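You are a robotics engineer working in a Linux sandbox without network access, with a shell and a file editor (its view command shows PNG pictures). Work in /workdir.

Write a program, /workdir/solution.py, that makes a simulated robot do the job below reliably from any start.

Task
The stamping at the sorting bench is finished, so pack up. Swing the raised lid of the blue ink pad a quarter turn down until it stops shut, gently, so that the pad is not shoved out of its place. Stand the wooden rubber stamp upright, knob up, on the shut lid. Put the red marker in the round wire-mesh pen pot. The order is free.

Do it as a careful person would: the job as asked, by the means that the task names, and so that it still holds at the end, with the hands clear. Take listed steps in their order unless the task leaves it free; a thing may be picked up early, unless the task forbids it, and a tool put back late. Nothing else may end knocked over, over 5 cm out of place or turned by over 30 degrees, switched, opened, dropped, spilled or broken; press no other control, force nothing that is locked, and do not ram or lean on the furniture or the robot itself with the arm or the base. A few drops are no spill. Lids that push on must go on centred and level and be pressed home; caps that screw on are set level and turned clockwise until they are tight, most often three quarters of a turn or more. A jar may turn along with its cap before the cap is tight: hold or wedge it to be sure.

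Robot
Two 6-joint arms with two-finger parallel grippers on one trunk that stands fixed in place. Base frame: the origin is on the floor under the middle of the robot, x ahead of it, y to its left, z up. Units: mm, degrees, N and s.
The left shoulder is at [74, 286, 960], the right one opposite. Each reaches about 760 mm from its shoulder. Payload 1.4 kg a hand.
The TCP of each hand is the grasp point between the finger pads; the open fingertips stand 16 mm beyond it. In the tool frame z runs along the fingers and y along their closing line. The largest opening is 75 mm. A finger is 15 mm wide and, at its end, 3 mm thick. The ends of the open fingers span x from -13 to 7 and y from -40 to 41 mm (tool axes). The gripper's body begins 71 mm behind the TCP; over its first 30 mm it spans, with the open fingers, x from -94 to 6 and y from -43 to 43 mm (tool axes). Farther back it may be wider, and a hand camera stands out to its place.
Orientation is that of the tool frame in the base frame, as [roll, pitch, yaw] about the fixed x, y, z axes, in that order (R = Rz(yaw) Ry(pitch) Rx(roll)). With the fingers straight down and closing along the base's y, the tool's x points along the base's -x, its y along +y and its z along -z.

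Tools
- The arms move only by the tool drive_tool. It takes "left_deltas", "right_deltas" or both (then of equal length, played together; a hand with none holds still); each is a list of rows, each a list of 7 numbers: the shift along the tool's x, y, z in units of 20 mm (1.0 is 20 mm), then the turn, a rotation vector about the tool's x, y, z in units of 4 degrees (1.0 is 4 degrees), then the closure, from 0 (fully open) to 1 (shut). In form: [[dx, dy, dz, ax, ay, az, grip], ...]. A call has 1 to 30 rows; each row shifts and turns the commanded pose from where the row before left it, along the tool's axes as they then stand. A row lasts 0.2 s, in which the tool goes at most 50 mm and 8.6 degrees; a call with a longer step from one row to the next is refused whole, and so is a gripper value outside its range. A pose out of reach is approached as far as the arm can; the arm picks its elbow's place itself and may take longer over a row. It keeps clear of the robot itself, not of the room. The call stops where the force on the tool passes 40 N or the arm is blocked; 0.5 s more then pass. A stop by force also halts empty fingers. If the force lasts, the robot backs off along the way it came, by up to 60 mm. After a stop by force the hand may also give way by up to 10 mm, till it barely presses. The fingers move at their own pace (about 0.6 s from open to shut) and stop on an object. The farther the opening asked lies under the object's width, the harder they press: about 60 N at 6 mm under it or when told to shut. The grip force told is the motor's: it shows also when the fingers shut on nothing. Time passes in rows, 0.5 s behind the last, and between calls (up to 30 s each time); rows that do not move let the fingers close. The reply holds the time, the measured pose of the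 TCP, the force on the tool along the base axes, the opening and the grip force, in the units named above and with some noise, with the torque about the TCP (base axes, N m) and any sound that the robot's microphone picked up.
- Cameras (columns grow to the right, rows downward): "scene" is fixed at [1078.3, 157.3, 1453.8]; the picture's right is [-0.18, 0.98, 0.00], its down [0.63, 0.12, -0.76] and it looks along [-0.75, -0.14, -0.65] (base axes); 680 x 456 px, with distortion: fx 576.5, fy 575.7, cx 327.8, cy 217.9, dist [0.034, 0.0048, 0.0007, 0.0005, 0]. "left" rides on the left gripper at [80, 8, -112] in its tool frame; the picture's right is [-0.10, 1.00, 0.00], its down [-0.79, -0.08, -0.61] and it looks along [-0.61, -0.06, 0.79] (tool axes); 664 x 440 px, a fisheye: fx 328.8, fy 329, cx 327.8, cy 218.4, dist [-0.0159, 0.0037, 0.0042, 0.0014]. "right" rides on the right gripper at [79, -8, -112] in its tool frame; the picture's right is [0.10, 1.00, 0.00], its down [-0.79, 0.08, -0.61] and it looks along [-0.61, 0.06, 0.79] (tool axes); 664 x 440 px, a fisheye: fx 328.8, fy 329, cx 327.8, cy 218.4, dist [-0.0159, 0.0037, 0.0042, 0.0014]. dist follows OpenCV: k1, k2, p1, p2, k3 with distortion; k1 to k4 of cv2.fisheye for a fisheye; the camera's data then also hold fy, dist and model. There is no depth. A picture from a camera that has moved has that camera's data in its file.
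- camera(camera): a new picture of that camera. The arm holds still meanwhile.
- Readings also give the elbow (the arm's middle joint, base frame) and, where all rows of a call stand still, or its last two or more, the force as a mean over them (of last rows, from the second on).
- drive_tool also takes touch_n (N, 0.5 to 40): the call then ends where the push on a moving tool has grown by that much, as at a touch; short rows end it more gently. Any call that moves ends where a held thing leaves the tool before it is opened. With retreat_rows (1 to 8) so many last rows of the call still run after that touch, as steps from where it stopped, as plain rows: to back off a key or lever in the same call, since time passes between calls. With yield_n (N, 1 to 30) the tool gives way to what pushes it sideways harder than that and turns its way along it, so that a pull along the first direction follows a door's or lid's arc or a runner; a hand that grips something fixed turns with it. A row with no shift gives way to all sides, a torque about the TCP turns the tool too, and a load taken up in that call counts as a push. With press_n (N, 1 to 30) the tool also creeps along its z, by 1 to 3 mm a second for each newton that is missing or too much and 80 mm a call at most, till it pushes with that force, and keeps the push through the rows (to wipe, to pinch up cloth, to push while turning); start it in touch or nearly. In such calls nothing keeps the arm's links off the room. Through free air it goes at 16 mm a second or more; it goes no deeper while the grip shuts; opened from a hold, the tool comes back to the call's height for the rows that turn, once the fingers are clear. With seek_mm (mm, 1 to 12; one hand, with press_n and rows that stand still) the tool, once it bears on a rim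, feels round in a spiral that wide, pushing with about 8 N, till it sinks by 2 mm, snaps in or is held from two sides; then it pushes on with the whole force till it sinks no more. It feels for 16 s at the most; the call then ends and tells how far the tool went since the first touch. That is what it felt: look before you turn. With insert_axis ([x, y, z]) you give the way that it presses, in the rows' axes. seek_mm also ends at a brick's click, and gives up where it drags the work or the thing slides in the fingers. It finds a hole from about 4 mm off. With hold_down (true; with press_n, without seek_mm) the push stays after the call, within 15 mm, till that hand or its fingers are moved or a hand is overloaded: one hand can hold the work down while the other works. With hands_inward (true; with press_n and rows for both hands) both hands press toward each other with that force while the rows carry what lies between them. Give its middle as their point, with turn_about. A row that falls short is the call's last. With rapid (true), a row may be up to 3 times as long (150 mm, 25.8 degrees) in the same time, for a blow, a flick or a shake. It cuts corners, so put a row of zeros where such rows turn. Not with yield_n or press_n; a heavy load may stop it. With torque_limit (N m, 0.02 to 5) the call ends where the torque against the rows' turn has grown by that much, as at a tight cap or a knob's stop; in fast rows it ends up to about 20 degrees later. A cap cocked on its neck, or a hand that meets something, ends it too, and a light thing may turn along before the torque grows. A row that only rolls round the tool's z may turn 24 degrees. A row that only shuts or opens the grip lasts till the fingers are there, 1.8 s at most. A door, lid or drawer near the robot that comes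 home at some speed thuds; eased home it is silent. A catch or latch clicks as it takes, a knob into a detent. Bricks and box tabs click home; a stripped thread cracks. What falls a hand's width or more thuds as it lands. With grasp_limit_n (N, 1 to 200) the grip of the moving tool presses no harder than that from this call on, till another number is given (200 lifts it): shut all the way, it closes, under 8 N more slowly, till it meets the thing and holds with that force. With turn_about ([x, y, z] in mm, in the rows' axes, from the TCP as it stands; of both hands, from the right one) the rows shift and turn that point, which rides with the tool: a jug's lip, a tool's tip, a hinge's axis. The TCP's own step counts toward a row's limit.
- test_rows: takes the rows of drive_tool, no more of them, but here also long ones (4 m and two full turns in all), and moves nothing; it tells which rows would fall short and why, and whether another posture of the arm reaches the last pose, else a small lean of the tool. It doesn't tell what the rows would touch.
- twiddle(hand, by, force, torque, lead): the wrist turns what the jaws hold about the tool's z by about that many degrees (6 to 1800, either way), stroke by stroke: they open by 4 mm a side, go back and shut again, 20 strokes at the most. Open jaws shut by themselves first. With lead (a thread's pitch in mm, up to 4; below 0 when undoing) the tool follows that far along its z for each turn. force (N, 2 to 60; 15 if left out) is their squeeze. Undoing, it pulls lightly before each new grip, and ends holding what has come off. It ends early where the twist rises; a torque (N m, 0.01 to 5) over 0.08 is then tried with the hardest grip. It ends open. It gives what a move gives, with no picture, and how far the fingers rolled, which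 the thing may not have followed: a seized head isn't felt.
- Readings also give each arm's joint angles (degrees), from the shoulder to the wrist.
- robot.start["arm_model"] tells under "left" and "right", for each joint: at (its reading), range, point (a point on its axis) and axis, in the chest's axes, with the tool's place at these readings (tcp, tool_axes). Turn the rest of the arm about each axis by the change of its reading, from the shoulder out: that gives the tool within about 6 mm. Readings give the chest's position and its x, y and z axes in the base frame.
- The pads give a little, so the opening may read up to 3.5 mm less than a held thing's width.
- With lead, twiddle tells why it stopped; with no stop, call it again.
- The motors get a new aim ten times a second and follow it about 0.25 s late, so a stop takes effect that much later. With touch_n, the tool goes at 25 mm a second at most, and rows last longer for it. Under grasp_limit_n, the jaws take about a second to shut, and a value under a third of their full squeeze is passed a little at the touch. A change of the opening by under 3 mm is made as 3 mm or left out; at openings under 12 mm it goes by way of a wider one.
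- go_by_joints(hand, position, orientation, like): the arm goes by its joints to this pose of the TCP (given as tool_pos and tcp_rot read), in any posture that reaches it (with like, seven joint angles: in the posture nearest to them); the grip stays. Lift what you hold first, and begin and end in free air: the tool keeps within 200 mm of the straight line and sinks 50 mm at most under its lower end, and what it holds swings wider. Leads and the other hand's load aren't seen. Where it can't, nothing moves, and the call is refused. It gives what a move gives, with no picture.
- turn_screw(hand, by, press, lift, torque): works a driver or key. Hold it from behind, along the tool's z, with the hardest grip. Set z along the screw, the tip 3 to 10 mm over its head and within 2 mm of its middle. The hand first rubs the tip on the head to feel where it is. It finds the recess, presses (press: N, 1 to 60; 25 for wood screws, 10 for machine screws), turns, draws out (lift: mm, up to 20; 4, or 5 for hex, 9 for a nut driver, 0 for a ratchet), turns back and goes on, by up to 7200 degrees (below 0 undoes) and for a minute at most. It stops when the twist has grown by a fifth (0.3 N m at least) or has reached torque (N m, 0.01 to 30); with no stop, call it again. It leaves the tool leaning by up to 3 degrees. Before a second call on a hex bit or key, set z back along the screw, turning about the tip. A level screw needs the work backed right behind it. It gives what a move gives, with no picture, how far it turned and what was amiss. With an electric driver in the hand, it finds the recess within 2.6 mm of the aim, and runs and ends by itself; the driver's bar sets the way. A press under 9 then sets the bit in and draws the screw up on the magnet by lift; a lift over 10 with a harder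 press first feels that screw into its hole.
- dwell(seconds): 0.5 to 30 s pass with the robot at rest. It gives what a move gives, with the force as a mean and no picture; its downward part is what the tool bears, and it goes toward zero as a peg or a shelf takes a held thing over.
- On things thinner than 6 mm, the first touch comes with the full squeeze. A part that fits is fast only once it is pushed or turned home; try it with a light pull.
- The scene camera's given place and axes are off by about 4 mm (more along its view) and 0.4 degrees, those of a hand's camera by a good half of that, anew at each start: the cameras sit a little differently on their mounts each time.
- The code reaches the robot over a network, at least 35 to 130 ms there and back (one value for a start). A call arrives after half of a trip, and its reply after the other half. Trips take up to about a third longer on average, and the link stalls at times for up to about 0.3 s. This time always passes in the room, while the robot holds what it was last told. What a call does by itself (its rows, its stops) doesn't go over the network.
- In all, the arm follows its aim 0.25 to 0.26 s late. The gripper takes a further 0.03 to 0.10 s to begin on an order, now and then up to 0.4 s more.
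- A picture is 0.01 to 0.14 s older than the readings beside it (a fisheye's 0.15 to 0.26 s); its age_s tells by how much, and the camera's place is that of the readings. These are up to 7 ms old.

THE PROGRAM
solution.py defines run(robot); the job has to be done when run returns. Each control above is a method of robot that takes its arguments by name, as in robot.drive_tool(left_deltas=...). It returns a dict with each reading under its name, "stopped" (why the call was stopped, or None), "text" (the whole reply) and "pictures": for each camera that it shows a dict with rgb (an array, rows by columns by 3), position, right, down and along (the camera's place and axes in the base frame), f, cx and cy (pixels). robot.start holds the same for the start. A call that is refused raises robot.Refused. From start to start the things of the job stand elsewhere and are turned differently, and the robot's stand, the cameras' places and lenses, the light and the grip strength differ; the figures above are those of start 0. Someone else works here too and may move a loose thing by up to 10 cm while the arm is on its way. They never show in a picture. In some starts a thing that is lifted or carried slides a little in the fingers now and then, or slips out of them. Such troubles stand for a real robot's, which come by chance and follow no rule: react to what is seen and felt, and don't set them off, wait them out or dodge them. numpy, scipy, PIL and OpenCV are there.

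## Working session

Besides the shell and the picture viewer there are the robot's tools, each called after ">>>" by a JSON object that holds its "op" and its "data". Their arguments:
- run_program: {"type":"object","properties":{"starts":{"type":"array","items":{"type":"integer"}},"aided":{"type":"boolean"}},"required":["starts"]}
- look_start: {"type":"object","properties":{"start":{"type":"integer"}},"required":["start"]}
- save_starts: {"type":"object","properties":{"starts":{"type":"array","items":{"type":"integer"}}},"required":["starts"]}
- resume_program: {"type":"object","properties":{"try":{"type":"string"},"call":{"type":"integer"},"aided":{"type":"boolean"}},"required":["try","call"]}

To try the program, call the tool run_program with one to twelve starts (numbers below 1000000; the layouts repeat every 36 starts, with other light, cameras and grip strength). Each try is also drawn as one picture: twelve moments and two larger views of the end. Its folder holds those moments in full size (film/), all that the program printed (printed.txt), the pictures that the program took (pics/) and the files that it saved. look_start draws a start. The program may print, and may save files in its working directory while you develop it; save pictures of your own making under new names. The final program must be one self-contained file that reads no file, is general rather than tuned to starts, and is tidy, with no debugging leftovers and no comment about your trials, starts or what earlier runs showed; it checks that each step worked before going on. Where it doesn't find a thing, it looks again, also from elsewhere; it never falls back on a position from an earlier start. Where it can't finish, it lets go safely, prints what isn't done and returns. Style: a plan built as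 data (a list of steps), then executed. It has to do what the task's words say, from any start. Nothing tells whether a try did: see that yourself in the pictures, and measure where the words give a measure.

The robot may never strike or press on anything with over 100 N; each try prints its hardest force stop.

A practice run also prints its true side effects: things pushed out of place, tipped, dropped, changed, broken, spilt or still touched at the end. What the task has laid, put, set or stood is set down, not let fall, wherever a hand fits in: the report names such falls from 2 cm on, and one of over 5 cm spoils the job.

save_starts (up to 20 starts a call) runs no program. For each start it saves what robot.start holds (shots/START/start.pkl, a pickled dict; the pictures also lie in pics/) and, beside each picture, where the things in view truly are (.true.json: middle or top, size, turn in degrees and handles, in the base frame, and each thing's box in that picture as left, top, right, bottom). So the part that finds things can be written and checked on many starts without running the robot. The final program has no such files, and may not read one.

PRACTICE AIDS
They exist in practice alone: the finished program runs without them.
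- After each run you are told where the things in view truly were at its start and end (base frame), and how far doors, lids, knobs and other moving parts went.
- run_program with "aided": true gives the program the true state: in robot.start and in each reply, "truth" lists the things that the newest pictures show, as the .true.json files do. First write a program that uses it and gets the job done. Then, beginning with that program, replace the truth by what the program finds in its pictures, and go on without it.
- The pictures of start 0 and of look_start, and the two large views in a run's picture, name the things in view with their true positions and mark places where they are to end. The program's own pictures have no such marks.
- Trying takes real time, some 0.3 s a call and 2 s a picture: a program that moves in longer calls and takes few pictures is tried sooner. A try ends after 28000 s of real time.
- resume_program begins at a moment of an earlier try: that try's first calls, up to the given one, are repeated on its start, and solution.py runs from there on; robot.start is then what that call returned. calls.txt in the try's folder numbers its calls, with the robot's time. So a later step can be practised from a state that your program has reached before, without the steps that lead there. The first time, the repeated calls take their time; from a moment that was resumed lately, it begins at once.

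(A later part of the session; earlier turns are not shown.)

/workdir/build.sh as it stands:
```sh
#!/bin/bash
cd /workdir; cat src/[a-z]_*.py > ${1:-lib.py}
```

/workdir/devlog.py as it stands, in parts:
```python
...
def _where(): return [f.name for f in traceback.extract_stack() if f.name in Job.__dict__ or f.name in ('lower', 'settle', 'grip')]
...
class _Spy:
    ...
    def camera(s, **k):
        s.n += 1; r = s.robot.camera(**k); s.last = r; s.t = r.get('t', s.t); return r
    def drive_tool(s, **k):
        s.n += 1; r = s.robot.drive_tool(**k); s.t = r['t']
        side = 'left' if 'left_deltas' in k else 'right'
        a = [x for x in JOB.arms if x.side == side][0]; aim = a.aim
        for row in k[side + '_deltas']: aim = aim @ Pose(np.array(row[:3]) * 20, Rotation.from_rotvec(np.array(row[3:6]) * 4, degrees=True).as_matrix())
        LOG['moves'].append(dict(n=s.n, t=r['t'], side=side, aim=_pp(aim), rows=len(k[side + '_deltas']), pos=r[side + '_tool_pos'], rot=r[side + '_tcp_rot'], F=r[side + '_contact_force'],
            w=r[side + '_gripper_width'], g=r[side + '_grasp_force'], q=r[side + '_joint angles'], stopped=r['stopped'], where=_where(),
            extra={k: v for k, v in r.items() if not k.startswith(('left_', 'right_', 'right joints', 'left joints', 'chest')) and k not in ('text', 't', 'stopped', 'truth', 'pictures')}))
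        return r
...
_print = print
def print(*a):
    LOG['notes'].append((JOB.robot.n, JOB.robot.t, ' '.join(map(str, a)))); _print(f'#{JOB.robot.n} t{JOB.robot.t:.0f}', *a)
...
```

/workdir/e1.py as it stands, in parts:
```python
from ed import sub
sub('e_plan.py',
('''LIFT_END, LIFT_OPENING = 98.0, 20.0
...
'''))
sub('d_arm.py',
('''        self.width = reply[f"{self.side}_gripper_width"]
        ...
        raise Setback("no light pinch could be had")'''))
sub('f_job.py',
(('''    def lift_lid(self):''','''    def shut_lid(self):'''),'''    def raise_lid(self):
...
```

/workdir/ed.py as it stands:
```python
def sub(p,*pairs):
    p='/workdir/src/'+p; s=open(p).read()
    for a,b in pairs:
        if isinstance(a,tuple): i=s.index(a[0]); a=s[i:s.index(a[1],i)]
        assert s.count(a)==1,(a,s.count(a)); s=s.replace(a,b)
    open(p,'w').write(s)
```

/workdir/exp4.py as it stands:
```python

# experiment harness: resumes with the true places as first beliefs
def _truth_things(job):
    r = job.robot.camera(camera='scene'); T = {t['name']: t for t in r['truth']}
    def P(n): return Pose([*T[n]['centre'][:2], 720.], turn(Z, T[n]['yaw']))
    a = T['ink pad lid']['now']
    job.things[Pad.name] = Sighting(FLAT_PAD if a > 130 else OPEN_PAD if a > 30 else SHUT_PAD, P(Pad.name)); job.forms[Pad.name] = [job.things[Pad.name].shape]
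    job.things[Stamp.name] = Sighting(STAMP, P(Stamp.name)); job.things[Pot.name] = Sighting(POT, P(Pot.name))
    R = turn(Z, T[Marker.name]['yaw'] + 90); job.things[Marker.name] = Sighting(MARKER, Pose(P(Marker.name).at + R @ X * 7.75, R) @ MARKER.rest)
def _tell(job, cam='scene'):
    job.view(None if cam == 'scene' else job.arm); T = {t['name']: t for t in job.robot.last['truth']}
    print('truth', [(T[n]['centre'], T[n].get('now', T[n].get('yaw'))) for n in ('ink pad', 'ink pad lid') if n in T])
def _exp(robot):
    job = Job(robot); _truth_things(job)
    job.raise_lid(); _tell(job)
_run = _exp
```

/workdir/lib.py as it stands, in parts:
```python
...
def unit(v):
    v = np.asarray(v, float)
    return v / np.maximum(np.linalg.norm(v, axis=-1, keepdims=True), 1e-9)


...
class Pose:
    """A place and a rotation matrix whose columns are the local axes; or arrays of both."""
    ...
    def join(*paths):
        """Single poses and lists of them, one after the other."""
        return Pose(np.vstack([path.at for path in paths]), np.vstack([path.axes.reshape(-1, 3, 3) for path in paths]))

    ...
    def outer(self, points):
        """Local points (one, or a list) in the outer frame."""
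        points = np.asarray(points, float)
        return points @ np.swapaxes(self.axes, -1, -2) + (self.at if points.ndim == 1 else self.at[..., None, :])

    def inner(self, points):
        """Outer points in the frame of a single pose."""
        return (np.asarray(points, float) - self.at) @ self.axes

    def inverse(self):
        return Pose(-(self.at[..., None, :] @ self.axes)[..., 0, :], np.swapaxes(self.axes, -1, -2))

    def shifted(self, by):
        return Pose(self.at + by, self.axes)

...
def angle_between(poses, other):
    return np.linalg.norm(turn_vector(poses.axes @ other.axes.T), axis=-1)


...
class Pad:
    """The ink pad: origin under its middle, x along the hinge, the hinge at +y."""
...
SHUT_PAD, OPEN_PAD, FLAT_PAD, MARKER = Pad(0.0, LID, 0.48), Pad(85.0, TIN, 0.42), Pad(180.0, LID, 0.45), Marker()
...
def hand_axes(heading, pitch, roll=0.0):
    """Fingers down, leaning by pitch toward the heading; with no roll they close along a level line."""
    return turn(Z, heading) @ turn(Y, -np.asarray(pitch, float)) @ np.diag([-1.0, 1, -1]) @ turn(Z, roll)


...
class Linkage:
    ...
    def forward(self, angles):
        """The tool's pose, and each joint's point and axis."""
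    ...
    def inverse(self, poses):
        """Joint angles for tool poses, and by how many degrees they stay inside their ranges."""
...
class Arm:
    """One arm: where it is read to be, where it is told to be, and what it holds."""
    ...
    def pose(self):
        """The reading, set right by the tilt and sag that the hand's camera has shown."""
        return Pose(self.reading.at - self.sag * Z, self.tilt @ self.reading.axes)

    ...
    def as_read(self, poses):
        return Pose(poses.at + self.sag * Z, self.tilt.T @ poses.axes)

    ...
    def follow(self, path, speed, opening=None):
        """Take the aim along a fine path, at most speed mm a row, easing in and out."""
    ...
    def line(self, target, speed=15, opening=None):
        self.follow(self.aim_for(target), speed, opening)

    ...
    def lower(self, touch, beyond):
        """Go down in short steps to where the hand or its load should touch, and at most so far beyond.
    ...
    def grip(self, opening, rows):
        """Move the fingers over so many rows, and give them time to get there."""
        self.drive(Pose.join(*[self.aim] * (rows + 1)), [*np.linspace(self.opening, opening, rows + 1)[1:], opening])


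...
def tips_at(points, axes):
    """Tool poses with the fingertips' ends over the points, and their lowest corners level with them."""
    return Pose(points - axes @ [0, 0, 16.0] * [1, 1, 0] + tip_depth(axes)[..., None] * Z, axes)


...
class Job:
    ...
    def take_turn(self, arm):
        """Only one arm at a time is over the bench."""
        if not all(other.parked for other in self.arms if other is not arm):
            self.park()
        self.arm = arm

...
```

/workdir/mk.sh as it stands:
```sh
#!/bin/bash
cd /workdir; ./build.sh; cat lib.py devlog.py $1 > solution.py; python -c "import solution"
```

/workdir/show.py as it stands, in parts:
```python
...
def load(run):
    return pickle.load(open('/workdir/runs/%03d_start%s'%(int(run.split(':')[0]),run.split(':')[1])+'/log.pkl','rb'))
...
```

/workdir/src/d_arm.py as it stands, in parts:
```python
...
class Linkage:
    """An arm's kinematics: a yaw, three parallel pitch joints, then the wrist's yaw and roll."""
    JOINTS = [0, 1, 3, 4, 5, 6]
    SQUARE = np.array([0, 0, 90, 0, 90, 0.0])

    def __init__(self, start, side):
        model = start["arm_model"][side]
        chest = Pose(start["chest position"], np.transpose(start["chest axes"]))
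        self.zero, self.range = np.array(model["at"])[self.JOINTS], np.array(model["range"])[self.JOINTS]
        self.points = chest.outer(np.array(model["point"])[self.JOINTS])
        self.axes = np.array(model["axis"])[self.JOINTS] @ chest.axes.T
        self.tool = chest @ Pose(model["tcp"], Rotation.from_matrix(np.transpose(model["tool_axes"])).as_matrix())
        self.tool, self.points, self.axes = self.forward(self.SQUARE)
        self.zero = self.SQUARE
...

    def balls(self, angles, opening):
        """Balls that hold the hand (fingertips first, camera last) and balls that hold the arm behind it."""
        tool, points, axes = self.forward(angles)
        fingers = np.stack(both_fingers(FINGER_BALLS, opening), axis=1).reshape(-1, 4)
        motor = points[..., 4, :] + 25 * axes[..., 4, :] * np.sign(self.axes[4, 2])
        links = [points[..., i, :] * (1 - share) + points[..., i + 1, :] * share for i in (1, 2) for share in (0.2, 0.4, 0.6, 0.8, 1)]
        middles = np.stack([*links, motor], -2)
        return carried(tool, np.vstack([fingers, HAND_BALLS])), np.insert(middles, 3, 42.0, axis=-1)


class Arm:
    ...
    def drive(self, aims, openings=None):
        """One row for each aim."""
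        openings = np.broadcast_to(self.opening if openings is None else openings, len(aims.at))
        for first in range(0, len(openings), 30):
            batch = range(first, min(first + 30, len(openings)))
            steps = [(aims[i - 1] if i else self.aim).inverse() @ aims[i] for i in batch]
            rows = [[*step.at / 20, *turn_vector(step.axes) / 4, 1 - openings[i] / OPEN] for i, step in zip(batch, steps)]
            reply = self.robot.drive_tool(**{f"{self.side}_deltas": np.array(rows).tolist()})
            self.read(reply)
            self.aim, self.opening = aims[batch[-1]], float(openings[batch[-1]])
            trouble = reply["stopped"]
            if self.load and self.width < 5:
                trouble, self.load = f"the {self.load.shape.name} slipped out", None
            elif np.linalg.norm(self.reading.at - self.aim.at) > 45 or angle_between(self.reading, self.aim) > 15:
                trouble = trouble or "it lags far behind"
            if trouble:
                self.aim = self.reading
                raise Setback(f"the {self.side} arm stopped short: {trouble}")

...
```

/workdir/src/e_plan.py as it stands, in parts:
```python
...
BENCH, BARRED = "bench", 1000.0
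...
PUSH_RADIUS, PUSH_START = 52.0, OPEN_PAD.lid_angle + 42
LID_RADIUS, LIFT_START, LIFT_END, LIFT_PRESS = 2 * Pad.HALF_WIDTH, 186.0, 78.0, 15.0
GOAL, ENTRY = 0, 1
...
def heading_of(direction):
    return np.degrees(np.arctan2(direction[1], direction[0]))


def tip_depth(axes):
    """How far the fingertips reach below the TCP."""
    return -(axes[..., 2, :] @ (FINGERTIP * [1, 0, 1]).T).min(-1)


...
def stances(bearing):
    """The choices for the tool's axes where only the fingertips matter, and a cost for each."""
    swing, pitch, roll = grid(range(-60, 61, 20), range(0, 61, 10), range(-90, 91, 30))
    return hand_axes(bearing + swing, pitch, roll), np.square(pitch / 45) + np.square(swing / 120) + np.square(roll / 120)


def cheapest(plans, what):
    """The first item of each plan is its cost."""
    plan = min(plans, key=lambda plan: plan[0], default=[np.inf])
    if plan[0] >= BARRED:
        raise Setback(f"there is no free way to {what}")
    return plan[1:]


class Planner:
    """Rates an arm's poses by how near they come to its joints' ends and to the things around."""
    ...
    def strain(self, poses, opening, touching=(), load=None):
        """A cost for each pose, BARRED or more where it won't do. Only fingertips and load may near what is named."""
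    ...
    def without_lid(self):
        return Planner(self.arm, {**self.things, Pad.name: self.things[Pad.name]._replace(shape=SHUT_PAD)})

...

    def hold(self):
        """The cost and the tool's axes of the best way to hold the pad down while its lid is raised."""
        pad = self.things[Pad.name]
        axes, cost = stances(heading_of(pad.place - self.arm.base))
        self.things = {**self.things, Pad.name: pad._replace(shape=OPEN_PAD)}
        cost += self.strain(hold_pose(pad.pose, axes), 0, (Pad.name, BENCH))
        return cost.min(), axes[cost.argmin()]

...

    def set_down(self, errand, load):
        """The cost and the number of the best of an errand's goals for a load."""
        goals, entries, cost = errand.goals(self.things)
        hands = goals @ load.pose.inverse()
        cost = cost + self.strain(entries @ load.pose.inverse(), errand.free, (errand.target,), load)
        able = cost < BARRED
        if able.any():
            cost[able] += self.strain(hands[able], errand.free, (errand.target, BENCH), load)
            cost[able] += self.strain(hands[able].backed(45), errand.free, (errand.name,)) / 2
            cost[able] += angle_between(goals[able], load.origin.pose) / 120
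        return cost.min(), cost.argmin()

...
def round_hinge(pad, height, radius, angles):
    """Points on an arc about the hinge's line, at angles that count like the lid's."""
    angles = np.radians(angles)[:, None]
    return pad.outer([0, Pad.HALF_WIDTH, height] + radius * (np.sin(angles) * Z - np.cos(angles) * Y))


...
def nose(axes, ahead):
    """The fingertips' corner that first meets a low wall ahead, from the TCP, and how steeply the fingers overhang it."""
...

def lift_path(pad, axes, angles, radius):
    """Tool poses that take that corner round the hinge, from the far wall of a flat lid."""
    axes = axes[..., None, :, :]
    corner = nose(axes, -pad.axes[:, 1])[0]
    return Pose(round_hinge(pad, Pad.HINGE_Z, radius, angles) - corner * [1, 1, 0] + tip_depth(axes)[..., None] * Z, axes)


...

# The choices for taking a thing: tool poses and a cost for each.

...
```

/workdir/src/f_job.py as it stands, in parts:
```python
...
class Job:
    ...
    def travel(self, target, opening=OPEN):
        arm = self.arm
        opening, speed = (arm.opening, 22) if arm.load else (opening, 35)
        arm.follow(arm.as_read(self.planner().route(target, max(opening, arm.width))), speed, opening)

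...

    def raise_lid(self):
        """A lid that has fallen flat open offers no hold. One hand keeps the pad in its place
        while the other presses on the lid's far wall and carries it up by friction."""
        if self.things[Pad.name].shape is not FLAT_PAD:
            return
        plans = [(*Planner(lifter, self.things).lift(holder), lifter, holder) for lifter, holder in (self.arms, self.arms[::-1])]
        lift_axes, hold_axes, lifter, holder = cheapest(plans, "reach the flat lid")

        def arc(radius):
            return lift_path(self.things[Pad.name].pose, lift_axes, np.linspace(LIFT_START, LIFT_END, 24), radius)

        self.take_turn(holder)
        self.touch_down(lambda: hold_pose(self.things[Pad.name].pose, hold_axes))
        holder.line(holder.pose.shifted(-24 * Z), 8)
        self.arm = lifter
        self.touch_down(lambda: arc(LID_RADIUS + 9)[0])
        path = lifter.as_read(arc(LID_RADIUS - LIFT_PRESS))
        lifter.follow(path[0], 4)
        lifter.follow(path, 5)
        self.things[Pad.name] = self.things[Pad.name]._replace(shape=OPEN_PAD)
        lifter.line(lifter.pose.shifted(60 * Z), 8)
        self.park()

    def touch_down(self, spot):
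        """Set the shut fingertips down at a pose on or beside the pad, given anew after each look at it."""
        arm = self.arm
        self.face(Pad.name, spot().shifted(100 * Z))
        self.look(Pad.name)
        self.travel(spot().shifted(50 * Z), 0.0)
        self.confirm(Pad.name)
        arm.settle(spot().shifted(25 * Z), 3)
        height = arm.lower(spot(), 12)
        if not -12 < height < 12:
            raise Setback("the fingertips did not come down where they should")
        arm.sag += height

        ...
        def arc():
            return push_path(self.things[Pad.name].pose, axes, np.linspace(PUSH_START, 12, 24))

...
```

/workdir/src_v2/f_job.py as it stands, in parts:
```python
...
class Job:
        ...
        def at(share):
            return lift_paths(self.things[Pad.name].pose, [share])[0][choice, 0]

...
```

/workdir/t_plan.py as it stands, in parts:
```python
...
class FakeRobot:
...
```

View /workdir/runs/027_start19/film.png

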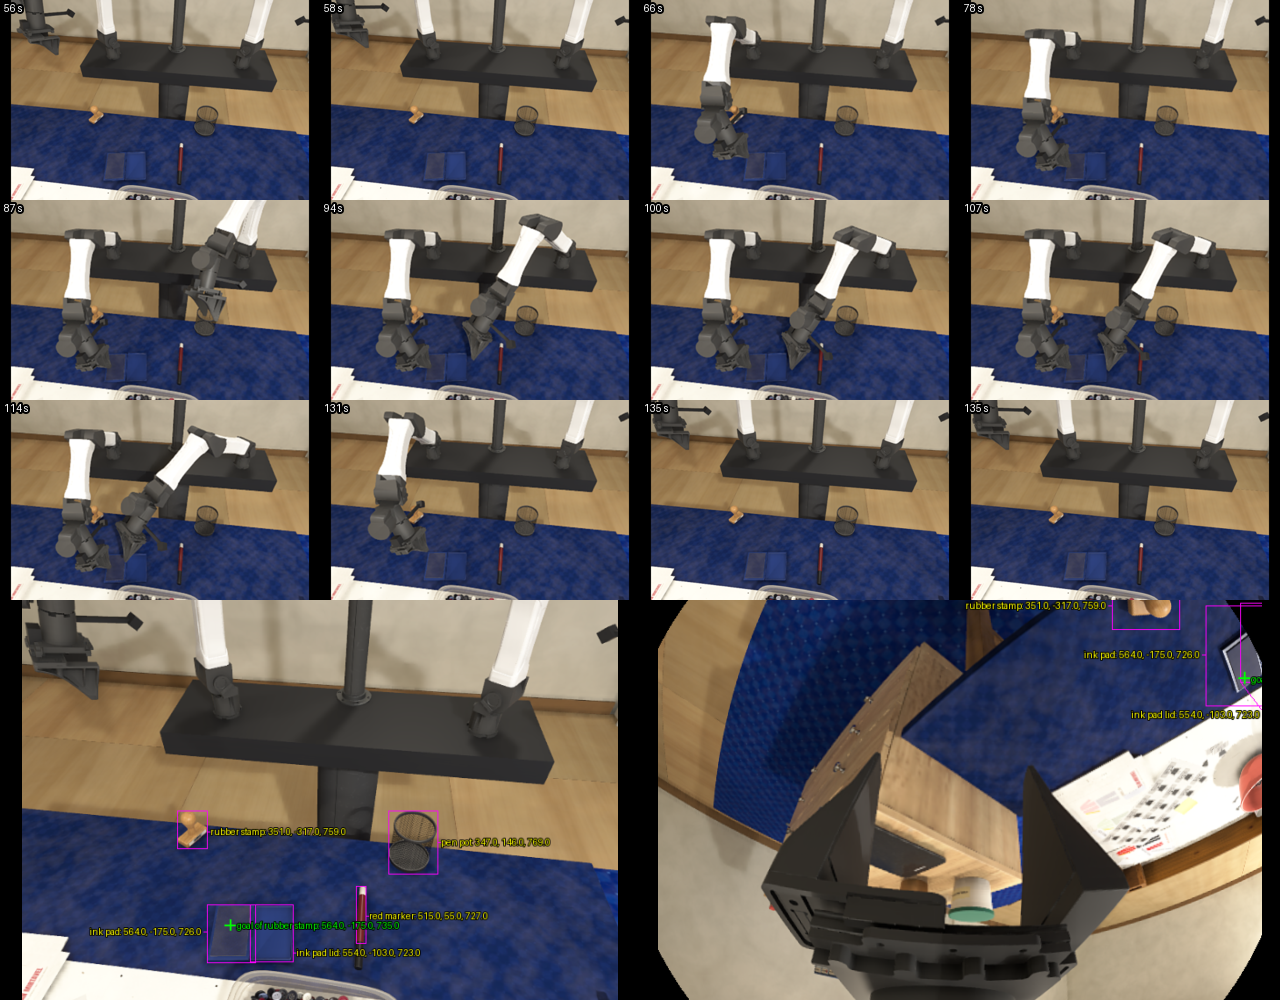

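```bash
cd /workdir; export OMP_NUM_THREADS=1 OPENBLAS_NUM_THREADS=1; python - <<'EOF'
from ed import sub
sub('f_job.py',("""        lifter.follow(path[0], 4)
""","""        lifter.line(lifter.pose.shifted(-12 * Z), 8)
        lifter.follow(path[0].shifted(-10 * Z), 4)
"""))
EOF
cat > exp10.py <<'EOF'
_follow = Arm.follow
def _fo(self, path, speed, opening=None):
    if _where()[-1:] != ['raise_lid'] or self.side != JOB.arm.side: return _follow(self, path, speed, opening)
    parts = [path] if path.at.ndim == 1 or not SPLIT else [path[:3], path[3:6], path[6:12], path[12:]]
    for p in parts:
        _follow(self, p, speed, opening)
        r = JOB.robot.robot.camera(camera=self.side); T = {t['name']: t for t in r['truth']}; P = JOB.things[Pad.name].pose
        _print(self.side[0], P.inner(self.pose.at).round(), 'lag', ((self.reading.at - self.aim.at) @ P.axes).round(), [(T[n]['centre'], T[n].get('now', T[n].get('yaw'))) for n in ('ink pad',) if n in T], T.get('ink pad lid', {}).get('now'))
Arm.follow = _fo
SPLIT = True
EOF
cat exp4.py exp10.py > v/x.py; ./mk.sh v/x.py; cat v/bench_pad_w6.txt
```

```text
(no output)
```

>>> {"op": "resume_program", "data": {"try": "011_start19", "call": 18, "aided": true}}

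```text
start 19: the program ran to its end; ended at 146 s after 57 calls; force stops 0; side effects: none; picture: runs/028_start19/film.png
truly, at the start (base frame, mm): ink pad lid middle [500.0, -94.0, 764.0], turned to 85.0 degrees (shut 0.0, open 180.0); rubber stamp middle [351.0, -317.0, 759.0], turned 153.0 degrees; ink pad middle [500.0, -133.0, 726.0], turned 0.0 degrees; red marker middle [515.0, 55.0, 727.0], turned -90.0 degrees; pen pot middle [347.0, 146.0, 769.0], turned 17.0 degrees; marker cap middle [581.0, 55.0, 727.0], turned -90.0 degrees
truly, at the end (base frame, mm): ink pad lid middle [552.0, -105.0, 723.0], turned to 180.0 degrees (shut 0.0, open 180.0); rubber stamp middle [351.0, -317.0, 759.0], turned 153.0 degrees; ink pad middle [563.0, -177.0, 726.0], turned 8.0 degrees; red marker middle [515.0, 55.0, 727.0], turned -90.0 degrees; pen pot middle [347.0, 146.0, 769.0], turned 17.0 degrees
truly, parts that move: ink pad lid turns from 0 (shut) to 180 (open) degrees: 85 at the start, 85 to 180 on the way, 180 at the end; large catalogue cover turns from 0 (shut) to 178 (open) degrees: -0 at the start, -0 to -0 on the way, -0 at the end
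r [ -2. -22.  25.] lag [11. -1. 26.] [([566.0, -175.0, 726.0], 9.0)] 180.0
l [ -1. 131.  12.] lag [ 4. -4. 16.] [([568.0, -174.0, 726.0], 10.0)] 180.0
l [  3. 116.  12.] lag [4. 9. 8.] [([569.0, -175.0, 726.0], 9.0)] 180.0
l [  3. 116.  15.] lag [ 4.  8. -8.] [([569.0, -175.0, 726.0], 9.0)] 180.0
l [  1. 114.  26.] lag [  2.   9. -11.] [([569.0, -175.0, 726.0], 9.0)] 177.7
l [ 1. 97. 51.] lag [  1.   6. -10.] [([569.0, -175.0, 726.0], 9.0)] 178.6
l [ 4. 41. 84.] lag [5. 2. 8.] [([569.0, -174.0, 726.0], 9.0)] 180.0
l [ -1.  43. 124.] lag [  0.   4. -12.] [([569.0, -174.0, 726.0], 9.0)] 180.0
#49 t146 truth [([563.0, -177.0, 726.0], 8.0), ([552.0, -105.0, 723.0], 180.0)]
```

```bash
cd /workdir; export OMP_NUM_THREADS=1 OPENBLAS_NUM_THREADS=1; cat >> exp10.py <<'EOF'
LIFT_PRESS = 25.
EOF
sed -i 's/\[path\[:3\], path\[3:6\], path\[6:12\], path\[12:\]\]/[path[:2], path[2:3], path[3:4], path[4:6], path[6:9], path[9:14], path[14:]]/' exp10.py
cat exp4.py exp10.py > v/x.py; ./mk.sh v/x.py; cat v/bench_pad_w6.txt
```

```text
/workdir/lib.py:451: RuntimeWarning: invalid value encountered in divide
  return values[:, :len(bins)] @ weights / weights.sum() * values[:, len(bins):].mean(1) ** 2
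```

>>> {"op": "resume_program", "data": {"try": "011_start19", "call": 18, "aided": true}}

```text
start 19: the program ran to its end; ended at 150 s after 64 calls; force stops 0; side effects: none; picture: runs/029_start19/film.png
truly, at the start (base frame, mm): ink pad lid middle [500.0, -94.0, 764.0], turned to 85.0 degrees (shut 0.0, open 180.0); rubber stamp middle [351.0, -317.0, 759.0], turned 153.0 degrees; ink pad middle [500.0, -133.0, 726.0], turned 0.0 degrees; red marker middle [515.0, 55.0, 727.0], turned -90.0 degrees; pen pot middle [347.0, 146.0, 769.0], turned 17.0 degrees; marker cap middle [581.0, 55.0, 727.0], turned -90.0 degrees
truly, at the end (base frame, mm): ink pad lid middle [560.0, -108.0, 723.0], turned to 180.0 degrees (shut 0.0, open 180.0); rubber stamp middle [351.0, -317.0, 759.0], turned 153.0 degrees; ink pad middle [565.0, -181.0, 726.0], turned 4.0 degrees; red marker middle [515.0, 55.0, 727.0], turned -90.0 degrees; pen pot middle [347.0, 146.0, 769.0], turned 17.0 degrees
truly, parts that move: ink pad lid turns from 0 (shut) to 180 (open) degrees: 85 at the start, 85 to 180 on the way, 180 at the end; large catalogue cover turns from 0 (shut) to 178 (open) degrees: -0 at the start, -0 to -0 on the way, -0 at the end
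r [ -2. -22.  24.] lag [12. -1. 26.] [([567.0, -175.0, 726.0], 9.0)] 180.0
l [ -1. 130.  13.] lag [ 5. -5. 16.] [([569.0, -174.0, 726.0], 10.0)] 180.0
l [  5. 112.  13.] lag [ 6. 14.  7.] [([571.0, -176.0, 726.0], 8.0)] 180.0
l [  6. 112.  14.] lag [ 7. 14. -5.] [([571.0, -176.0, 726.0], 8.0)] 180.0
l [  6. 112.  14.] lag [ 7. 14. -9.] [([571.0, -176.0, 726.0], 8.0)] 180.0
l [  4. 112.  15.] lag [  6.  15. -12.] [([571.0, -176.0, 726.0], 8.0)] 180.0
l [  3. 112.  18.] lag [  4.  16. -16.] [([571.0, -176.0, 726.0], 8.0)] 179.2
l [  2. 111.  25.] lag [  4.  20. -20.] [([571.0, -176.0, 726.0], 8.0)] 173.9
l [  9. 103.  45.] lag [ 11.  25. -14.] [([572.0, -179.0, 726.0], 8.0)] 160.1
l [10. 36. 93.] lag [11. -5. 27.] [([575.0, -181.0, 726.0], 5.0)] 90.2
l [  1.  48. 114.] lag [  2.   7. -12.] [([575.0, -181.0, 726.0], 5.0)] 175.7
#53 t150 truth [([565.0, -181.0, 726.0], 4.0), ([560.0, -108.0, 723.0], 180.0)]
```

```bash
cd /workdir; export OMP_NUM_THREADS=1 OPENBLAS_NUM_THREADS=1; python - <<'EOF'
from ed import sub
sub('e_plan.py',("LID_RADIUS, LIFT_START, LIFT_END, LIFT_PRESS = 2 * Pad.HALF_WIDTH, 186.0, 78.0, 15.0","LID_RADIUS, LIFT_START, LIFT_END, PRESS = 2 * Pad.HALF_WIDTH, 186.0, 72.0, 25.0"))
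sub('f_job.py',(("""        holder.line(holder.pose.shifted(-24 * Z), 8)""","    def touch_down("),'''        holder.follow(holder.reading.shifted(-PRESS * Z), 8)
        self.arm = lifter
        self.touch_down(lambda: arc(LID_RADIUS + 9)[0])
        path = lifter.as_read(arc(LID_RADIUS - PRESS))
        lifter.follow(Pose.join(lifter.reading, path[0]).shifted(-10 * Z), 5)
        lifter.follow(path, 4)
        pad = self.things[Pad.name] = self.things[Pad.name]._replace(shape=OPEN_PAD)
        for self.arm, way_out in ((lifter, [0, -22, 45]), (holder, [0, -30, 45])):
            self.arm.follow(Pose.join(self.arm.reading, self.arm.reading.shifted(pad.pose.axes @ way_out)), 8)
            self.arm.follow(self.arm.aim.shifted(40 * Z), 15)
            self.travel(self.arm.home)

'''))
EOF
sed -i '/LIFT_PRESS/d; s/^SPLIT = True/SPLIT = False/' exp10.py
cat exp4.py exp10.py > v/x.py; ./mk.sh v/x.py; cat v/bench_pad_w6.txt
```

```text
/workdir/lib.py:451: RuntimeWarning: invalid value encountered in divide
  return values[:, :len(bins)] @ weights / weights.sum() * values[:, len(bins):].mean(1) ** 2
```

>>> {"op": "resume_program", "data": {"try": "011_start19", "call": 18, "aided": true}}

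```text
start 19: the program ran to its end; ended at 136 s after 48 calls; force stops 0; side effects: none; picture: runs/030_start19/film.png
truly, at the start (base frame, mm): ink pad lid middle [500.0, -94.0, 764.0], turned to 85.0 degrees (shut 0.0, open 180.0); rubber stamp middle [351.0, -317.0, 759.0], turned 153.0 degrees; ink pad middle [500.0, -133.0, 726.0], turned 0.0 degrees; red marker middle [515.0, 55.0, 727.0], turned -90.0 degrees; pen pot middle [347.0, 146.0, 769.0], turned 17.0 degrees; marker cap middle [581.0, 55.0, 727.0], turned -90.0 degrees
truly, at the end (base frame, mm): ink pad lid middle [574.0, -103.0, 723.0], turned to 180.0 degrees (shut 0.0, open 180.0); rubber stamp middle [351.0, -317.0, 759.0], turned 153.0 degrees; ink pad middle [583.0, -176.0, 726.0], turned 7.0 degrees; red marker middle [515.0, 55.0, 727.0], turned -90.0 degrees; pen pot middle [347.0, 146.0, 769.0], turned 17.0 degrees
truly, parts that move: ink pad lid turns from 0 (shut) to 180 (open) degrees: 85 at the start, 85 to 180 on the way, 180 at the end; large catalogue cover turns from 0 (shut) to 178 (open) degrees: -0 at the start, -0 to -0 on the way, -0 at the end
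r [  8. -20.  25.] lag [11.  1. 23.] [([578.0, -171.0, 726.0], 10.0)] 180.0
l [  8. 111.  13.] lag [15. 15.  8.] [([582.0, -174.0, 726.0], 7.0)] 180.0
l [-2. 37. 72.] lag [5. 2. 7.] [([584.0, -178.0, 726.0], 7.0)] 164.5
l [  2.  17. 126.] lag [4. 3. 9.] [([584.0, -178.0, 726.0], 7.0)] 166.0
l [ -0.  21. 144.] lag [  1.   6. -13.] [([584.0, -177.0, 726.0], 7.0)] 166.8
r [ -3. -46.  59.] lag [ -3.   0. -10.] [([583.0, -176.0, 726.0], 7.0)] 180.0
r [ -1. -48. 100.] lag [ -1.  -2. -10.] [([583.0, -176.0, 726.0], 7.0)] 180.0
#41 t135 truth [([583.0, -176.0, 726.0], 7.0), ([574.0, -103.0, 723.0], 180.0)]
```

```bash
cd /workdir; export OMP_NUM_THREADS=1 OPENBLAS_NUM_THREADS=1; ./build.sh; cat v/bench_pad_w6.txt; cat > t_k.py <<'EOF'
from t_plan import *
from show import load
import glob
np.set_printoptions(suppress=True,linewidth=200,precision=3)
rows=[];Fs=[];dq=[];Js=[];W=[]
for run in ['11:10','11:13','11:16','11:21','11:22','11:19','27:19','28:19','29:19','30:19']:
    L=load(run); r=FakeRobot(int(run.split(':')[1])); A={h:Arm(r,h) for h in ('left','right')}
    for m in L['moves']:
        a=A[m['side']]; R=Rotation.from_euler('xyz',m['rot'],degrees=True).as_matrix()
        q,s=a.linkage.inverse(Pose(m['pos'],R)); qa,s2=a.linkage.inverse(Pose(*m['aim']))
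        if min(s,s2)<3: continue
        tool,P,ax=a.linkage.forward(q)
        J=np.vstack([np.cross(ax,tool.at-P).T/1000,ax.T])
        M=np.linalg.inv(J.T)[:3]*np.radians(q-qa)
        rows.append(M);Fs.append(m['F']);dq.append(q-qa);W.append(m['where'][-1])
M=np.vstack(rows);F=np.concatenate(Fs);k=np.linalg.lstsq(M,F,rcond=None)[0];print(len(Fs),'k Nm/rad',k,'res',np.std(M@k-F),np.std(F))
dq=np.array(dq);W=np.array(W);free=(W=='travel')|(W=='settle')
print('free dq pct',np.percentile(dq[free],[5,25,50,75,95],axis=0))
print('friction Nm',k*np.radians(np.percentile(abs(dq[free]),90,axis=0)))
EOF
python t_k.py
```

```text
/workdir/lib.py:451: RuntimeWarning: invalid value encountered in divide
  return values[:, :len(bins)] @ weights / weights.sum() * values[:, len(bins):].mean(1) ** 2
742 k Nm/rad [28.56  44.201 12.393  9.003  7.357 -9.294] res 2.3368398313350753 3.118406864820261
free dq pct [[-0.471 -1.106 -0.686 -0.698 -0.593 -0.619]
 [-0.2   -0.69  -0.211 -0.203 -0.2   -0.241]
 [-0.068 -0.435  0.19   0.137  0.167  0.06 ]
 [ 0.157 -0.075  0.574  0.382  0.346  0.259]
 [ 0.421  0.775  1.163  0.811  0.631  0.526]]
friction Nm [ 0.227  0.737  0.209  0.121  0.08  -0.09 ]
```

```bash
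cd /workdir; export OMP_NUM_THREADS=1 OPENBLAS_NUM_THREADS=1; ps aux | grep bench.py | head -3 | cut -c1-100; sed -i "s/F=r\[side + '_contact_force'\],/F=r[side + '_contact_force'], T=r[side + '_wrist_torque'],/" devlog.py; cat > exp11.py <<'EOF'
def _exp(robot):
    job = Job(robot); _truth_things(job); arm = job.arms[1]; job.take_turn(arm); rng = np.random.default_rng(0)
    spot = tips_at(np.array([480., -290, 720]), hand_axes(0, 30, 30))
    job.travel(spot.shifted(50 * Z), 0.); arm.lower(spot, 20); p = arm.reading
    for i in range(16):
        arm.follow(Pose(p.at + [rng.uniform(-10, 18), rng.uniform(-12, 12), rng.uniform(-32, -15)], Rotation.from_rotvec(rng.uniform(-3, 3, 3), degrees=True).as_matrix() @ p.axes), 8)
        arm.grip(0., 5)
    arm.line(arm.pose.shifted(80 * Z))
_run = _exp
EOF
cat exp4.py exp11.py > v/x.py; ./mk.sh v/x.py
```

```text
(no output)
```

>>> {"op": "resume_program", "data": {"try": "011_start19", "call": 18, "aided": true}}

```text
start 19: the program ran to its end; ended at 131 s after 53 calls; force stops 0; side effects: none; picture: runs/031_start19/film.png
truly, at the start (base frame, mm): ink pad lid middle [500.0, -94.0, 764.0], turned to 85.0 degrees (shut 0.0, open 180.0); rubber stamp middle [351.0, -317.0, 759.0], turned 153.0 degrees; ink pad middle [500.0, -133.0, 726.0], turned 0.0 degrees; red marker middle [515.0, 55.0, 727.0], turned -90.0 degrees; pen pot middle [347.0, 146.0, 769.0], turned 17.0 degrees; marker cap middle [581.0, 55.0, 727.0], turned -90.0 degrees
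truly, at the end (base frame, mm): ink pad lid middle [553.0, -105.0, 723.0], turned to 180.0 degrees (shut 0.0, open 180.0); rubber stamp middle [351.0, -317.0, 759.0], turned 153.0 degrees; ink pad middle [565.0, -177.0, 726.0], turned 9.0 degrees; red marker middle [515.0, 55.0, 727.0], turned -90.0 degrees; pen pot middle [347.0, 146.0, 769.0], turned 17.0 degrees; oblong transfer offcut middle [750.0, -277.0, 725.0], its own corners [[735.0, -252.0, 724.0], [737.0, -304.0, 724.0], [765.0, -303.0, 724.0], [763.0, -251.0, 724.0]], 100% lying open; cut-out transfer middle [773.0, -261.0, 725.0], its own corners [[746.0, -236.0, 724.0], [747.0, -285.0, 726.0], [799.0, -267.0, 724.0], [799.0, -254.0, 724.0]], 100% lying open; marker cap middle [581.0, 55.0, 727.0], turned -90.0 degrees; oblong clear tub middle [749.0, -9.0, 754.0], turned -92.0 degrees; large catalogue cover middle [777.0, -561.0, 728.0], turned to -0.0 degrees (shut 0.0, open 178.0); large catalogue middle [777.0, -561.0, 726.0], turned -89.0 degrees; uniform flyer middle [792.0, -556.0, 728.0], its own corners [[623.0, -459.0, 728.0], [631.0, -666.0, 728.0], [961.0, -654.0, 728.0], [953.0, -446.0, 728.0]], 100% lying open; apron flyer middle [799.0, -551.0, 729.0], its own corners [[638.0, -440.0, 729.0], [630.0, -648.0, 728.0], [959.0, -662.0, 729.0], [968.0, -454.0, 728.0]], 100% lying open; polo shirt flyer middle [804.0, -554.0, 729.0], its own corners [[633.0, -460.0, 729.0], [645.0, -667.0, 729.0], [974.0, -649.0, 729.0], [963.0, -441.0, 728.0]], 100% lying open; transfer sheet middle [869.0, -469.0, 728.0], its own corners [[700.0, -381.0, 724.0], [899.0, -658.0, 730.0], [1039.0, -557.0, 727.0], [840.0, -281.0, 724.0]], 100% lying open; track suit flyer middle [812.0, -560.0, 729.0], its own corners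 [[648.0, -455.0, 729.0], [646.0, -663.0, 729.0], [976.0, -666.0, 729.0], [978.0, -458.0, 728.0]], 100% lying open
truly, parts that move: ink pad lid turns from 0 (shut) to 180 (open) degrees: 85 at the start, 85 to 180 on the way, 180 at the end; large catalogue cover turns from 0 (shut) to 178 (open) degrees: -0 at the start, -0 to -0 on the way, -0 at the end
```

```bash
cd /workdir; export OMP_NUM_THREADS=1 OPENBLAS_NUM_THREADS=1; cat > t_k.py <<'EOF'
from t_plan import *
from show import load
np.set_printoptions(suppress=True,linewidth=200,precision=2)
L=load('31:19'); r=FakeRobot(19); a=Arm(r,'right'); D=[];T=[]
for m in L['moves']:
    if m['where'][-1:]!=['grip']: continue
    R=Rotation.from_euler('xyz',m['rot'],degrees=True).as_matrix()
    q,s=a.linkage.inverse(Pose(m['pos'],R)); qa,s2=a.linkage.inverse(Pose(*m['aim']))
    tool,P,ax=a.linkage.forward(q)
    J=np.vstack([np.cross(ax,tool.at-P).T/1000,ax.T]); D.append(q-qa); T.append(J.T@np.r_[m['F'],m['T']])
    print(np.array(m['pos']),m['pos']-m['aim'][0],m['F'],D[-1],T[-1])
D,T=np.radians(D),np.array(T)
for i in range(6):
    k,b=np.polyfit(D[:,i],T[:,i],1); print(i,round(k,1),round(b,2),'res',np.std(T[:,i]-k*D[:,i]-b).round(3))
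print('fk err',np.linalg.norm(tool.at-m['pos']))
EOF
python t_k.py; cat v/bench_pad_w6.txt
```

```text
[ 473.  -290.2  731.5] [-6.33  4.73 30.2 ] [-16.6, -1.1, 28.5] [-0.54 -5.66 -0.    7.55 -2.8   0.48] [-0.37 -7.51  0.64  1.69 -0.55  0.02]
[ 472.9 -289.6  732. ] [-5.59 -5.71 22.16] [-9.4, -3.4, 22.6] [-0.92 -4.17 -0.75  7.05 -0.58 -1.43] [-1.18 -6.6  -0.93  0.66 -0.11 -0.19]
[ 473.7 -292.2  732.2] [-11.81   8.39  19.2 ] [-12.7, -0.1, 19.0] [-0.22 -3.8  -0.08  6.98 -3.08  0.75] [ 0.01 -4.67  1.12  1.61 -0.54  0.  ]
[ 472.6 -289.8  731.2] [ 2.71  1.46 30.12] [-11.2, -3.0, 25.9] [-1.07 -5.03 -1.3   7.17 -3.13  0.2 ] [-1.06 -7.48 -0.91  0.61 -0.37 -0.  ]
[ 473.1 -291.   731.8] [-5.63  1.19 14.25] [-11.6, -0.9, 15.1] [-0.55 -2.78  0.02  4.22 -1.71 -0.17] [-0.23 -3.37  1.51  1.41 -0.43 -0.12]
[ 473.  -290.5  731.1] [-7.78  1.57 28.2 ] [-13.4, -4.7, 27.6] [-1.26 -5.33 -0.35  8.23 -3.71 -0.56] [-1.67 -7.71 -0.41  1.   -0.4  -0.14]
[ 472.7 -288.2  732.1] [-2.4  -8.15 15.62] [-5.2, -2.6, 16.8] [-1.19 -2.87 -1.    5.45 -0.39 -1.05] [-0.97 -5.28 -1.46 -0.03  0.1  -0.08]
[ 472.5 -291.1  731. ] [-5.64  2.19 23.74] [-11.2, -1.7, 23.0] [-0.85 -4.63 -0.21  6.82 -2.67  0.44] [-0.65 -6.28 -0.19  0.73 -0.63  0.14]
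[ 472.2 -288.6  731.9] [ 8.35 -7.18 17.92] [-7.3, -2.1, 13.2] [-1.16 -2.68 -0.68  1.95 -0.6  -0.93] [-0.69 -3.63  0.03  0.42  0.04 -0.15]
[ 471.8 -291.7  731. ] [ 0.89  6.09 22.74] [-9.7, -0.7, 20.2] [-0.13 -4.08 -0.61  5.37 -2.35  0.53] [-0.22 -5.55 -0.25  0.44 -0.58  0.09]
[ 472.3 -291.   730.5] [-0.53  5.64 28.36] [-16.8, -0.9, 25.8] [-0.6  -5.29  0.43  5.06 -3.2   1.13] [-0.28 -6.39  1.31  1.27 -0.83  0.08]
[ 472.3 -288.1  731.5] [ 5.21 -9.31 24.69] [-13.1, -4.1, 21.0] [-1.49 -4.27 -0.45  4.15 -0.51 -0.12] [-1.55 -5.39  0.74  1.01  0.23 -0.16]
[ 472.7 -287.9  731.7] [-1.13 -9.41 22.6 ] [-13.3, -2.0, 21.6] [-0.84 -4.48  0.33  4.45  1.14 -0.08] [-0.78 -5.59  0.7   1.1  -0.04 -0.03]
[ 474.  -289.7  731.8] [-14.07   0.66  18.32] [-14.2, -0.9, 22.1] [-0.24 -4.21  0.37  7.16 -0.65 -0.04] [-0.27 -5.56  1.03  1.58 -0.44 -0.04]
[ 472.6 -289.5  731.3] [-0.51 -5.73 18.61] [-8.7, -3.4, 19.7] [-0.88 -3.5  -1.25  6.3  -0.36 -0.7 ] [-1.25 -5.66 -0.66  0.27 -0.07 -0.1 ]
[ 474.7 -289.3  731.8] [-12.77 -11.13  30.95] [-17.1, -4.8, 28.2] [-1.9  -6.01  0.11  9.35 -0.91 -0.41] [-1.85 -7.36  0.87  2.13 -0.23 -0.13]
0 61.6 0.12 res 0.241
1 64.9 -1.0 res 0.591
2 79.5 0.66 res 0.469
3 7.8 0.16 res 0.52
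4 9.4 -0.04 res 0.186
5 6.7 -0.04 res 0.055
fk err 43.948351844599514
/workdir/lib.py:451: RuntimeWarning: invalid value encountered in divide
  return values[:, :len(bins)] @ weights / weights.sum() * values[:, len(bins):].mean(1) ** 2
```

```bash
cd /workdir; export OMP_NUM_THREADS=1 OPENBLAS_NUM_THREADS=1; python - <<'EOF'
from ed import sub
sub('d_arm.py',
("""    SQUARE = np.array([0, 0, 90, 0, 90, 0.0])
""","""    SQUARE = np.array([0, 0, 90, 0, 90, 0.0])
    STIFFNESS = np.array([1400, 1400, 1400, 175, 175, 175.0])  # N mm per degree
"""),
("""    def balls(self, angles, opening):""",'''    def sprung(self, poses, forces):
        """The aims for which the soft joints make the fingertips push with these forces at these poses."""
        angles = self.inverse(poses)[0]
        tool, points, axes = self.forward(angles)
        torques = np.sum(np.cross(axes, tool.outer(16 * Z)[..., None, :] - points) * forces[..., None, :], axis=-1)
        return self.forward(angles + torques / self.STIFFNESS)[0]

    def balls(self, angles, opening):'''),
("self.aim.at) > 45 or angle_between(self.reading, self.aim) > 15","self.aim.at) > 65 or angle_between(self.reading, self.aim) > 17"))
sub('e_plan.py',("LID_RADIUS, LIFT_START, LIFT_END, PRESS = 2 * Pad.HALF_WIDTH, 186.0, 72.0, 25.0","LID_RADIUS, LIFT_ANGLES = 2 * Pad.HALF_WIDTH, np.linspace(186, 75, 25)"),
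(("    def hold(self):","    def set_down(self"),'''    def against_wall(self, ahead, points):
        """The choices of tool's axes for pushing on a low wall of the pad along a path, their poses, and their costs."""
        axes, cost = stances(heading_of(self.things[Pad.name].place - self.arm.base))
        paths, overhang = nose_at(points, axes[:, None], ahead), nose(axes, ahead)[1]
        cost += self.strain(paths, 0, (Pad.name, BENCH)).max(1) + 40 * np.square(overhang) + BARRED * (overhang > 0.6)
        return axes, paths, cost

    def lift(self, helper):
        """The cost of the best way to raise a flat lid, the tool's axes for it, and those of the arm that backs the pad."""
        pad, linkage = self.things[Pad.name], self.arm.linkage
        raised, back = {**self.things, Pad.name: pad._replace(shape=OPEN_PAD)}, pad.pose.axes[:, 1]
        axes, paths, cost = self.without_lid().against_wall(-back, round_hinge(pad.pose, Pad.HINGE_Z, LID_RADIUS, LIFT_ANGLES[::8]))
        plans = [(np.inf, None, None)]
        for i in np.argsort(cost)[:24:4]:
            if cost[i] < BARRED:
                swept = np.concatenate(linkage.balls(linkage.inverse(paths[i])[0], 0), axis=1).reshape(-1, 4)
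                others, _, costs = Planner(helper, raised, swept).against_wall(back, pad.pose.outer([-Pad.HALF_WIDTH * Y]))
                plans.append((cost[i] + costs.min(), axes[i], others[costs.argmin()]))
        return min(plans, key=lambda plan: plan[0])

'''),
(("def lift_path(pad","# The choices for taking a thing"),'''def nose_at(points, axes, ahead):
    """Tool poses with that corner over the points, and the fingertips' lowest corner level with them."""
    return Pose(points - nose(axes, ahead)[0] * [1, 1, 0] + tip_depth(axes)[..., None] * Z, axes)


'''))
sub('f_job.py',(("    def raise_lid(self):","    def touch_down("),'''    def raise_lid(self):
        """A lid that has fallen flat open offers no hold. One hand's fingertips stand against the pad's front,
        so that the other's can press on the lid's far wall and carry it up by friction."""
        if self.things[Pad.name].shape is not FLAT_PAD:
            return
        plans = [(*Planner(lifter, self.things).lift(helper), lifter, helper) for lifter, helper in (self.arms, self.arms[::-1])]
        lift_axes, help_axes, lifter, helper = cheapest(plans, "reach the flat lid")

        def arc(pad, radius):
            return nose_at(round_hinge(pad, Pad.HINGE_Z, radius, LIFT_ANGLES), lift_axes, -pad.axes[:, 1])

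        self.take_turn(helper)
        self.touch_down(lambda pad: nose_at(pad.outer(-(Pad.HALF_WIDTH + 4) * Y), help_axes, pad.axes[:, 1]))
        helper.follow(helper.linkage.sprung(helper.reading, -9 * Z), 8)
        self.arm = lifter
        self.touch_down(lambda pad: arc(pad, LID_RADIUS + 7)[0])
        pad = self.things[Pad.name] = self.things[Pad.name]._replace(shape=OPEN_PAD)
        path = lifter.as_read(arc(pad.pose, LID_RADIUS - 8))
        forces = 7 * unit(arc(pad.pose, 0).at - arc(pad.pose, 1).at)
        lifter.follow(lifter.linkage.sprung(Pose.join(lifter.reading, path[0]), np.array([0 * Z, forces[0]]) - 2.5 * Z), 5)
        lifter.follow(lifter.linkage.sprung(path, forces), 4)
        for self.arm in (lifter, helper):
            self.arm.follow(Pose.join(self.arm.reading, self.arm.reading.shifted(pad.pose.axes @ [0, -15, 45])), 8)
            self.arm.follow(self.arm.aim.shifted(40 * Z), 15)
            self.travel(self.arm.home)

'''),
('''        """Set the shut fingertips down at a pose on or beside the pad, given anew after each look at it."""
        arm = self.arm
''','''        """Set the shut fingertips down on the bench, at a pose that depends on the pad's."""
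        arm = self.arm

        def spot():
            return beside(self.things[Pad.name].pose)

'''),("def touch_down(self, spot):","def touch_down(self, beside):"))
EOF
sed -i 's/^SPLIT = False/SPLIT = True/; s/parts = \[path\] if path.at.ndim == 1/parts = [path] if path.at.ndim == 1 or len(path.at) < 5/' exp10.py
cat exp4.py exp10.py > v/x.py; ./mk.sh v/x.py; cat v/bench_pad_w6.txt
```

```text
/workdir/lib.py:451: RuntimeWarning: invalid value encountered in divide
  return values[:, :len(bins)] @ weights / weights.sum() * values[:, len(bins):].mean(1) ** 2
```

>>> {"op": "resume_program", "data": {"try": "011_start19", "call": 18, "aided": true}}

```text
start 19: the program ran to its end; ended at 142 s after 60 calls; force stops 0; side effects: ink pad was pushed out of place; picture: runs/032_start19/film.png
truly, at the start (base frame, mm): ink pad lid middle [500.0, -94.0, 764.0], turned to 85.0 degrees (shut 0.0, open 180.0); rubber stamp middle [351.0, -317.0, 759.0], turned 153.0 degrees; ink pad middle [500.0, -133.0, 726.0], turned 0.0 degrees; red marker middle [515.0, 55.0, 727.0], turned -90.0 degrees; pen pot middle [347.0, 146.0, 769.0], turned 17.0 degrees; marker cap middle [581.0, 55.0, 727.0], turned -90.0 degrees
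truly, at the end (base frame, mm): ink pad lid middle [536.0, -112.0, 723.0], turned to 180.0 degrees (shut 0.0, open 180.0); rubber stamp middle [351.0, -317.0, 759.0], turned 153.0 degrees; ink pad middle [560.0, -182.0, 726.0], turned 19.0 degrees; red marker middle [515.0, 55.0, 727.0], turned -90.0 degrees; pen pot middle [347.0, 146.0, 769.0], turned 17.0 degrees
truly, parts that move: ink pad lid turns from 0 (shut) to 180 (open) degrees: 85 at the start, 85 to 180 on the way, 180 at the end; large catalogue cover turns from 0 (shut) to 178 (open) degrees: -0 at the start, -0 to -0 on the way, -0 at the end
r [ -3. -48.  16.] lag [40.  1. 38.] [([565.0, -177.0, 726.0], 9.0)] 180.0
l [-14. 110.  15.] lag [ 10.  31. -16.] [([566.0, -180.0, 726.0], 10.0)] 180.0
l [ -9. 110.  19.] lag [  9.  39. -37.] [([567.0, -180.0, 727.0], 7.0)] 180.0
l [ -9. 110.  19.] lag [ 11.  36. -36.] [([567.0, -180.0, 727.0], 7.0)] 180.0
l [-10. 110.  20.] lag [ 12.  35. -34.] [([567.0, -180.0, 727.0], 8.0)] 180.0
l [-17. 110.  21.] lag [  9.  30. -30.] [([565.0, -180.0, 728.0], 11.0)] 180.0
l [-30. 109.  20.] lag [  1.  24. -27.] [([561.0, -181.0, 726.0], 17.0)] 177.0
l [-35. 107.  23.] lag [  2.  18. -12.] [([560.0, -182.0, 726.0], 19.0)] 173.6
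l [-34. 103.  13.] lag [-2. 24.  7.] [([560.0, -182.0, 726.0], 19.0)] 180.0
l [-34.  95.  47.] lag [  0.   7. -11.] [([560.0, -182.0, 726.0], 19.0)] 180.0
l [-33.  94.  86.] lag [  1.   5. -13.] [([560.0, -182.0, 726.0], 19.0)] 180.0
r [  1. -58.  51.] lag [ -3.  -1. -10.] [([560.0, -182.0, 726.0], 19.0)] 180.0
r [  1. -58.  91.] lag [ -3.  -1. -10.] [([560.0, -182.0, 726.0], 19.0)] 180.0
#47 t142 truth [([560.0, -182.0, 726.0], 19.0), ([536.0, -112.0, 723.0], 180.0)]
```

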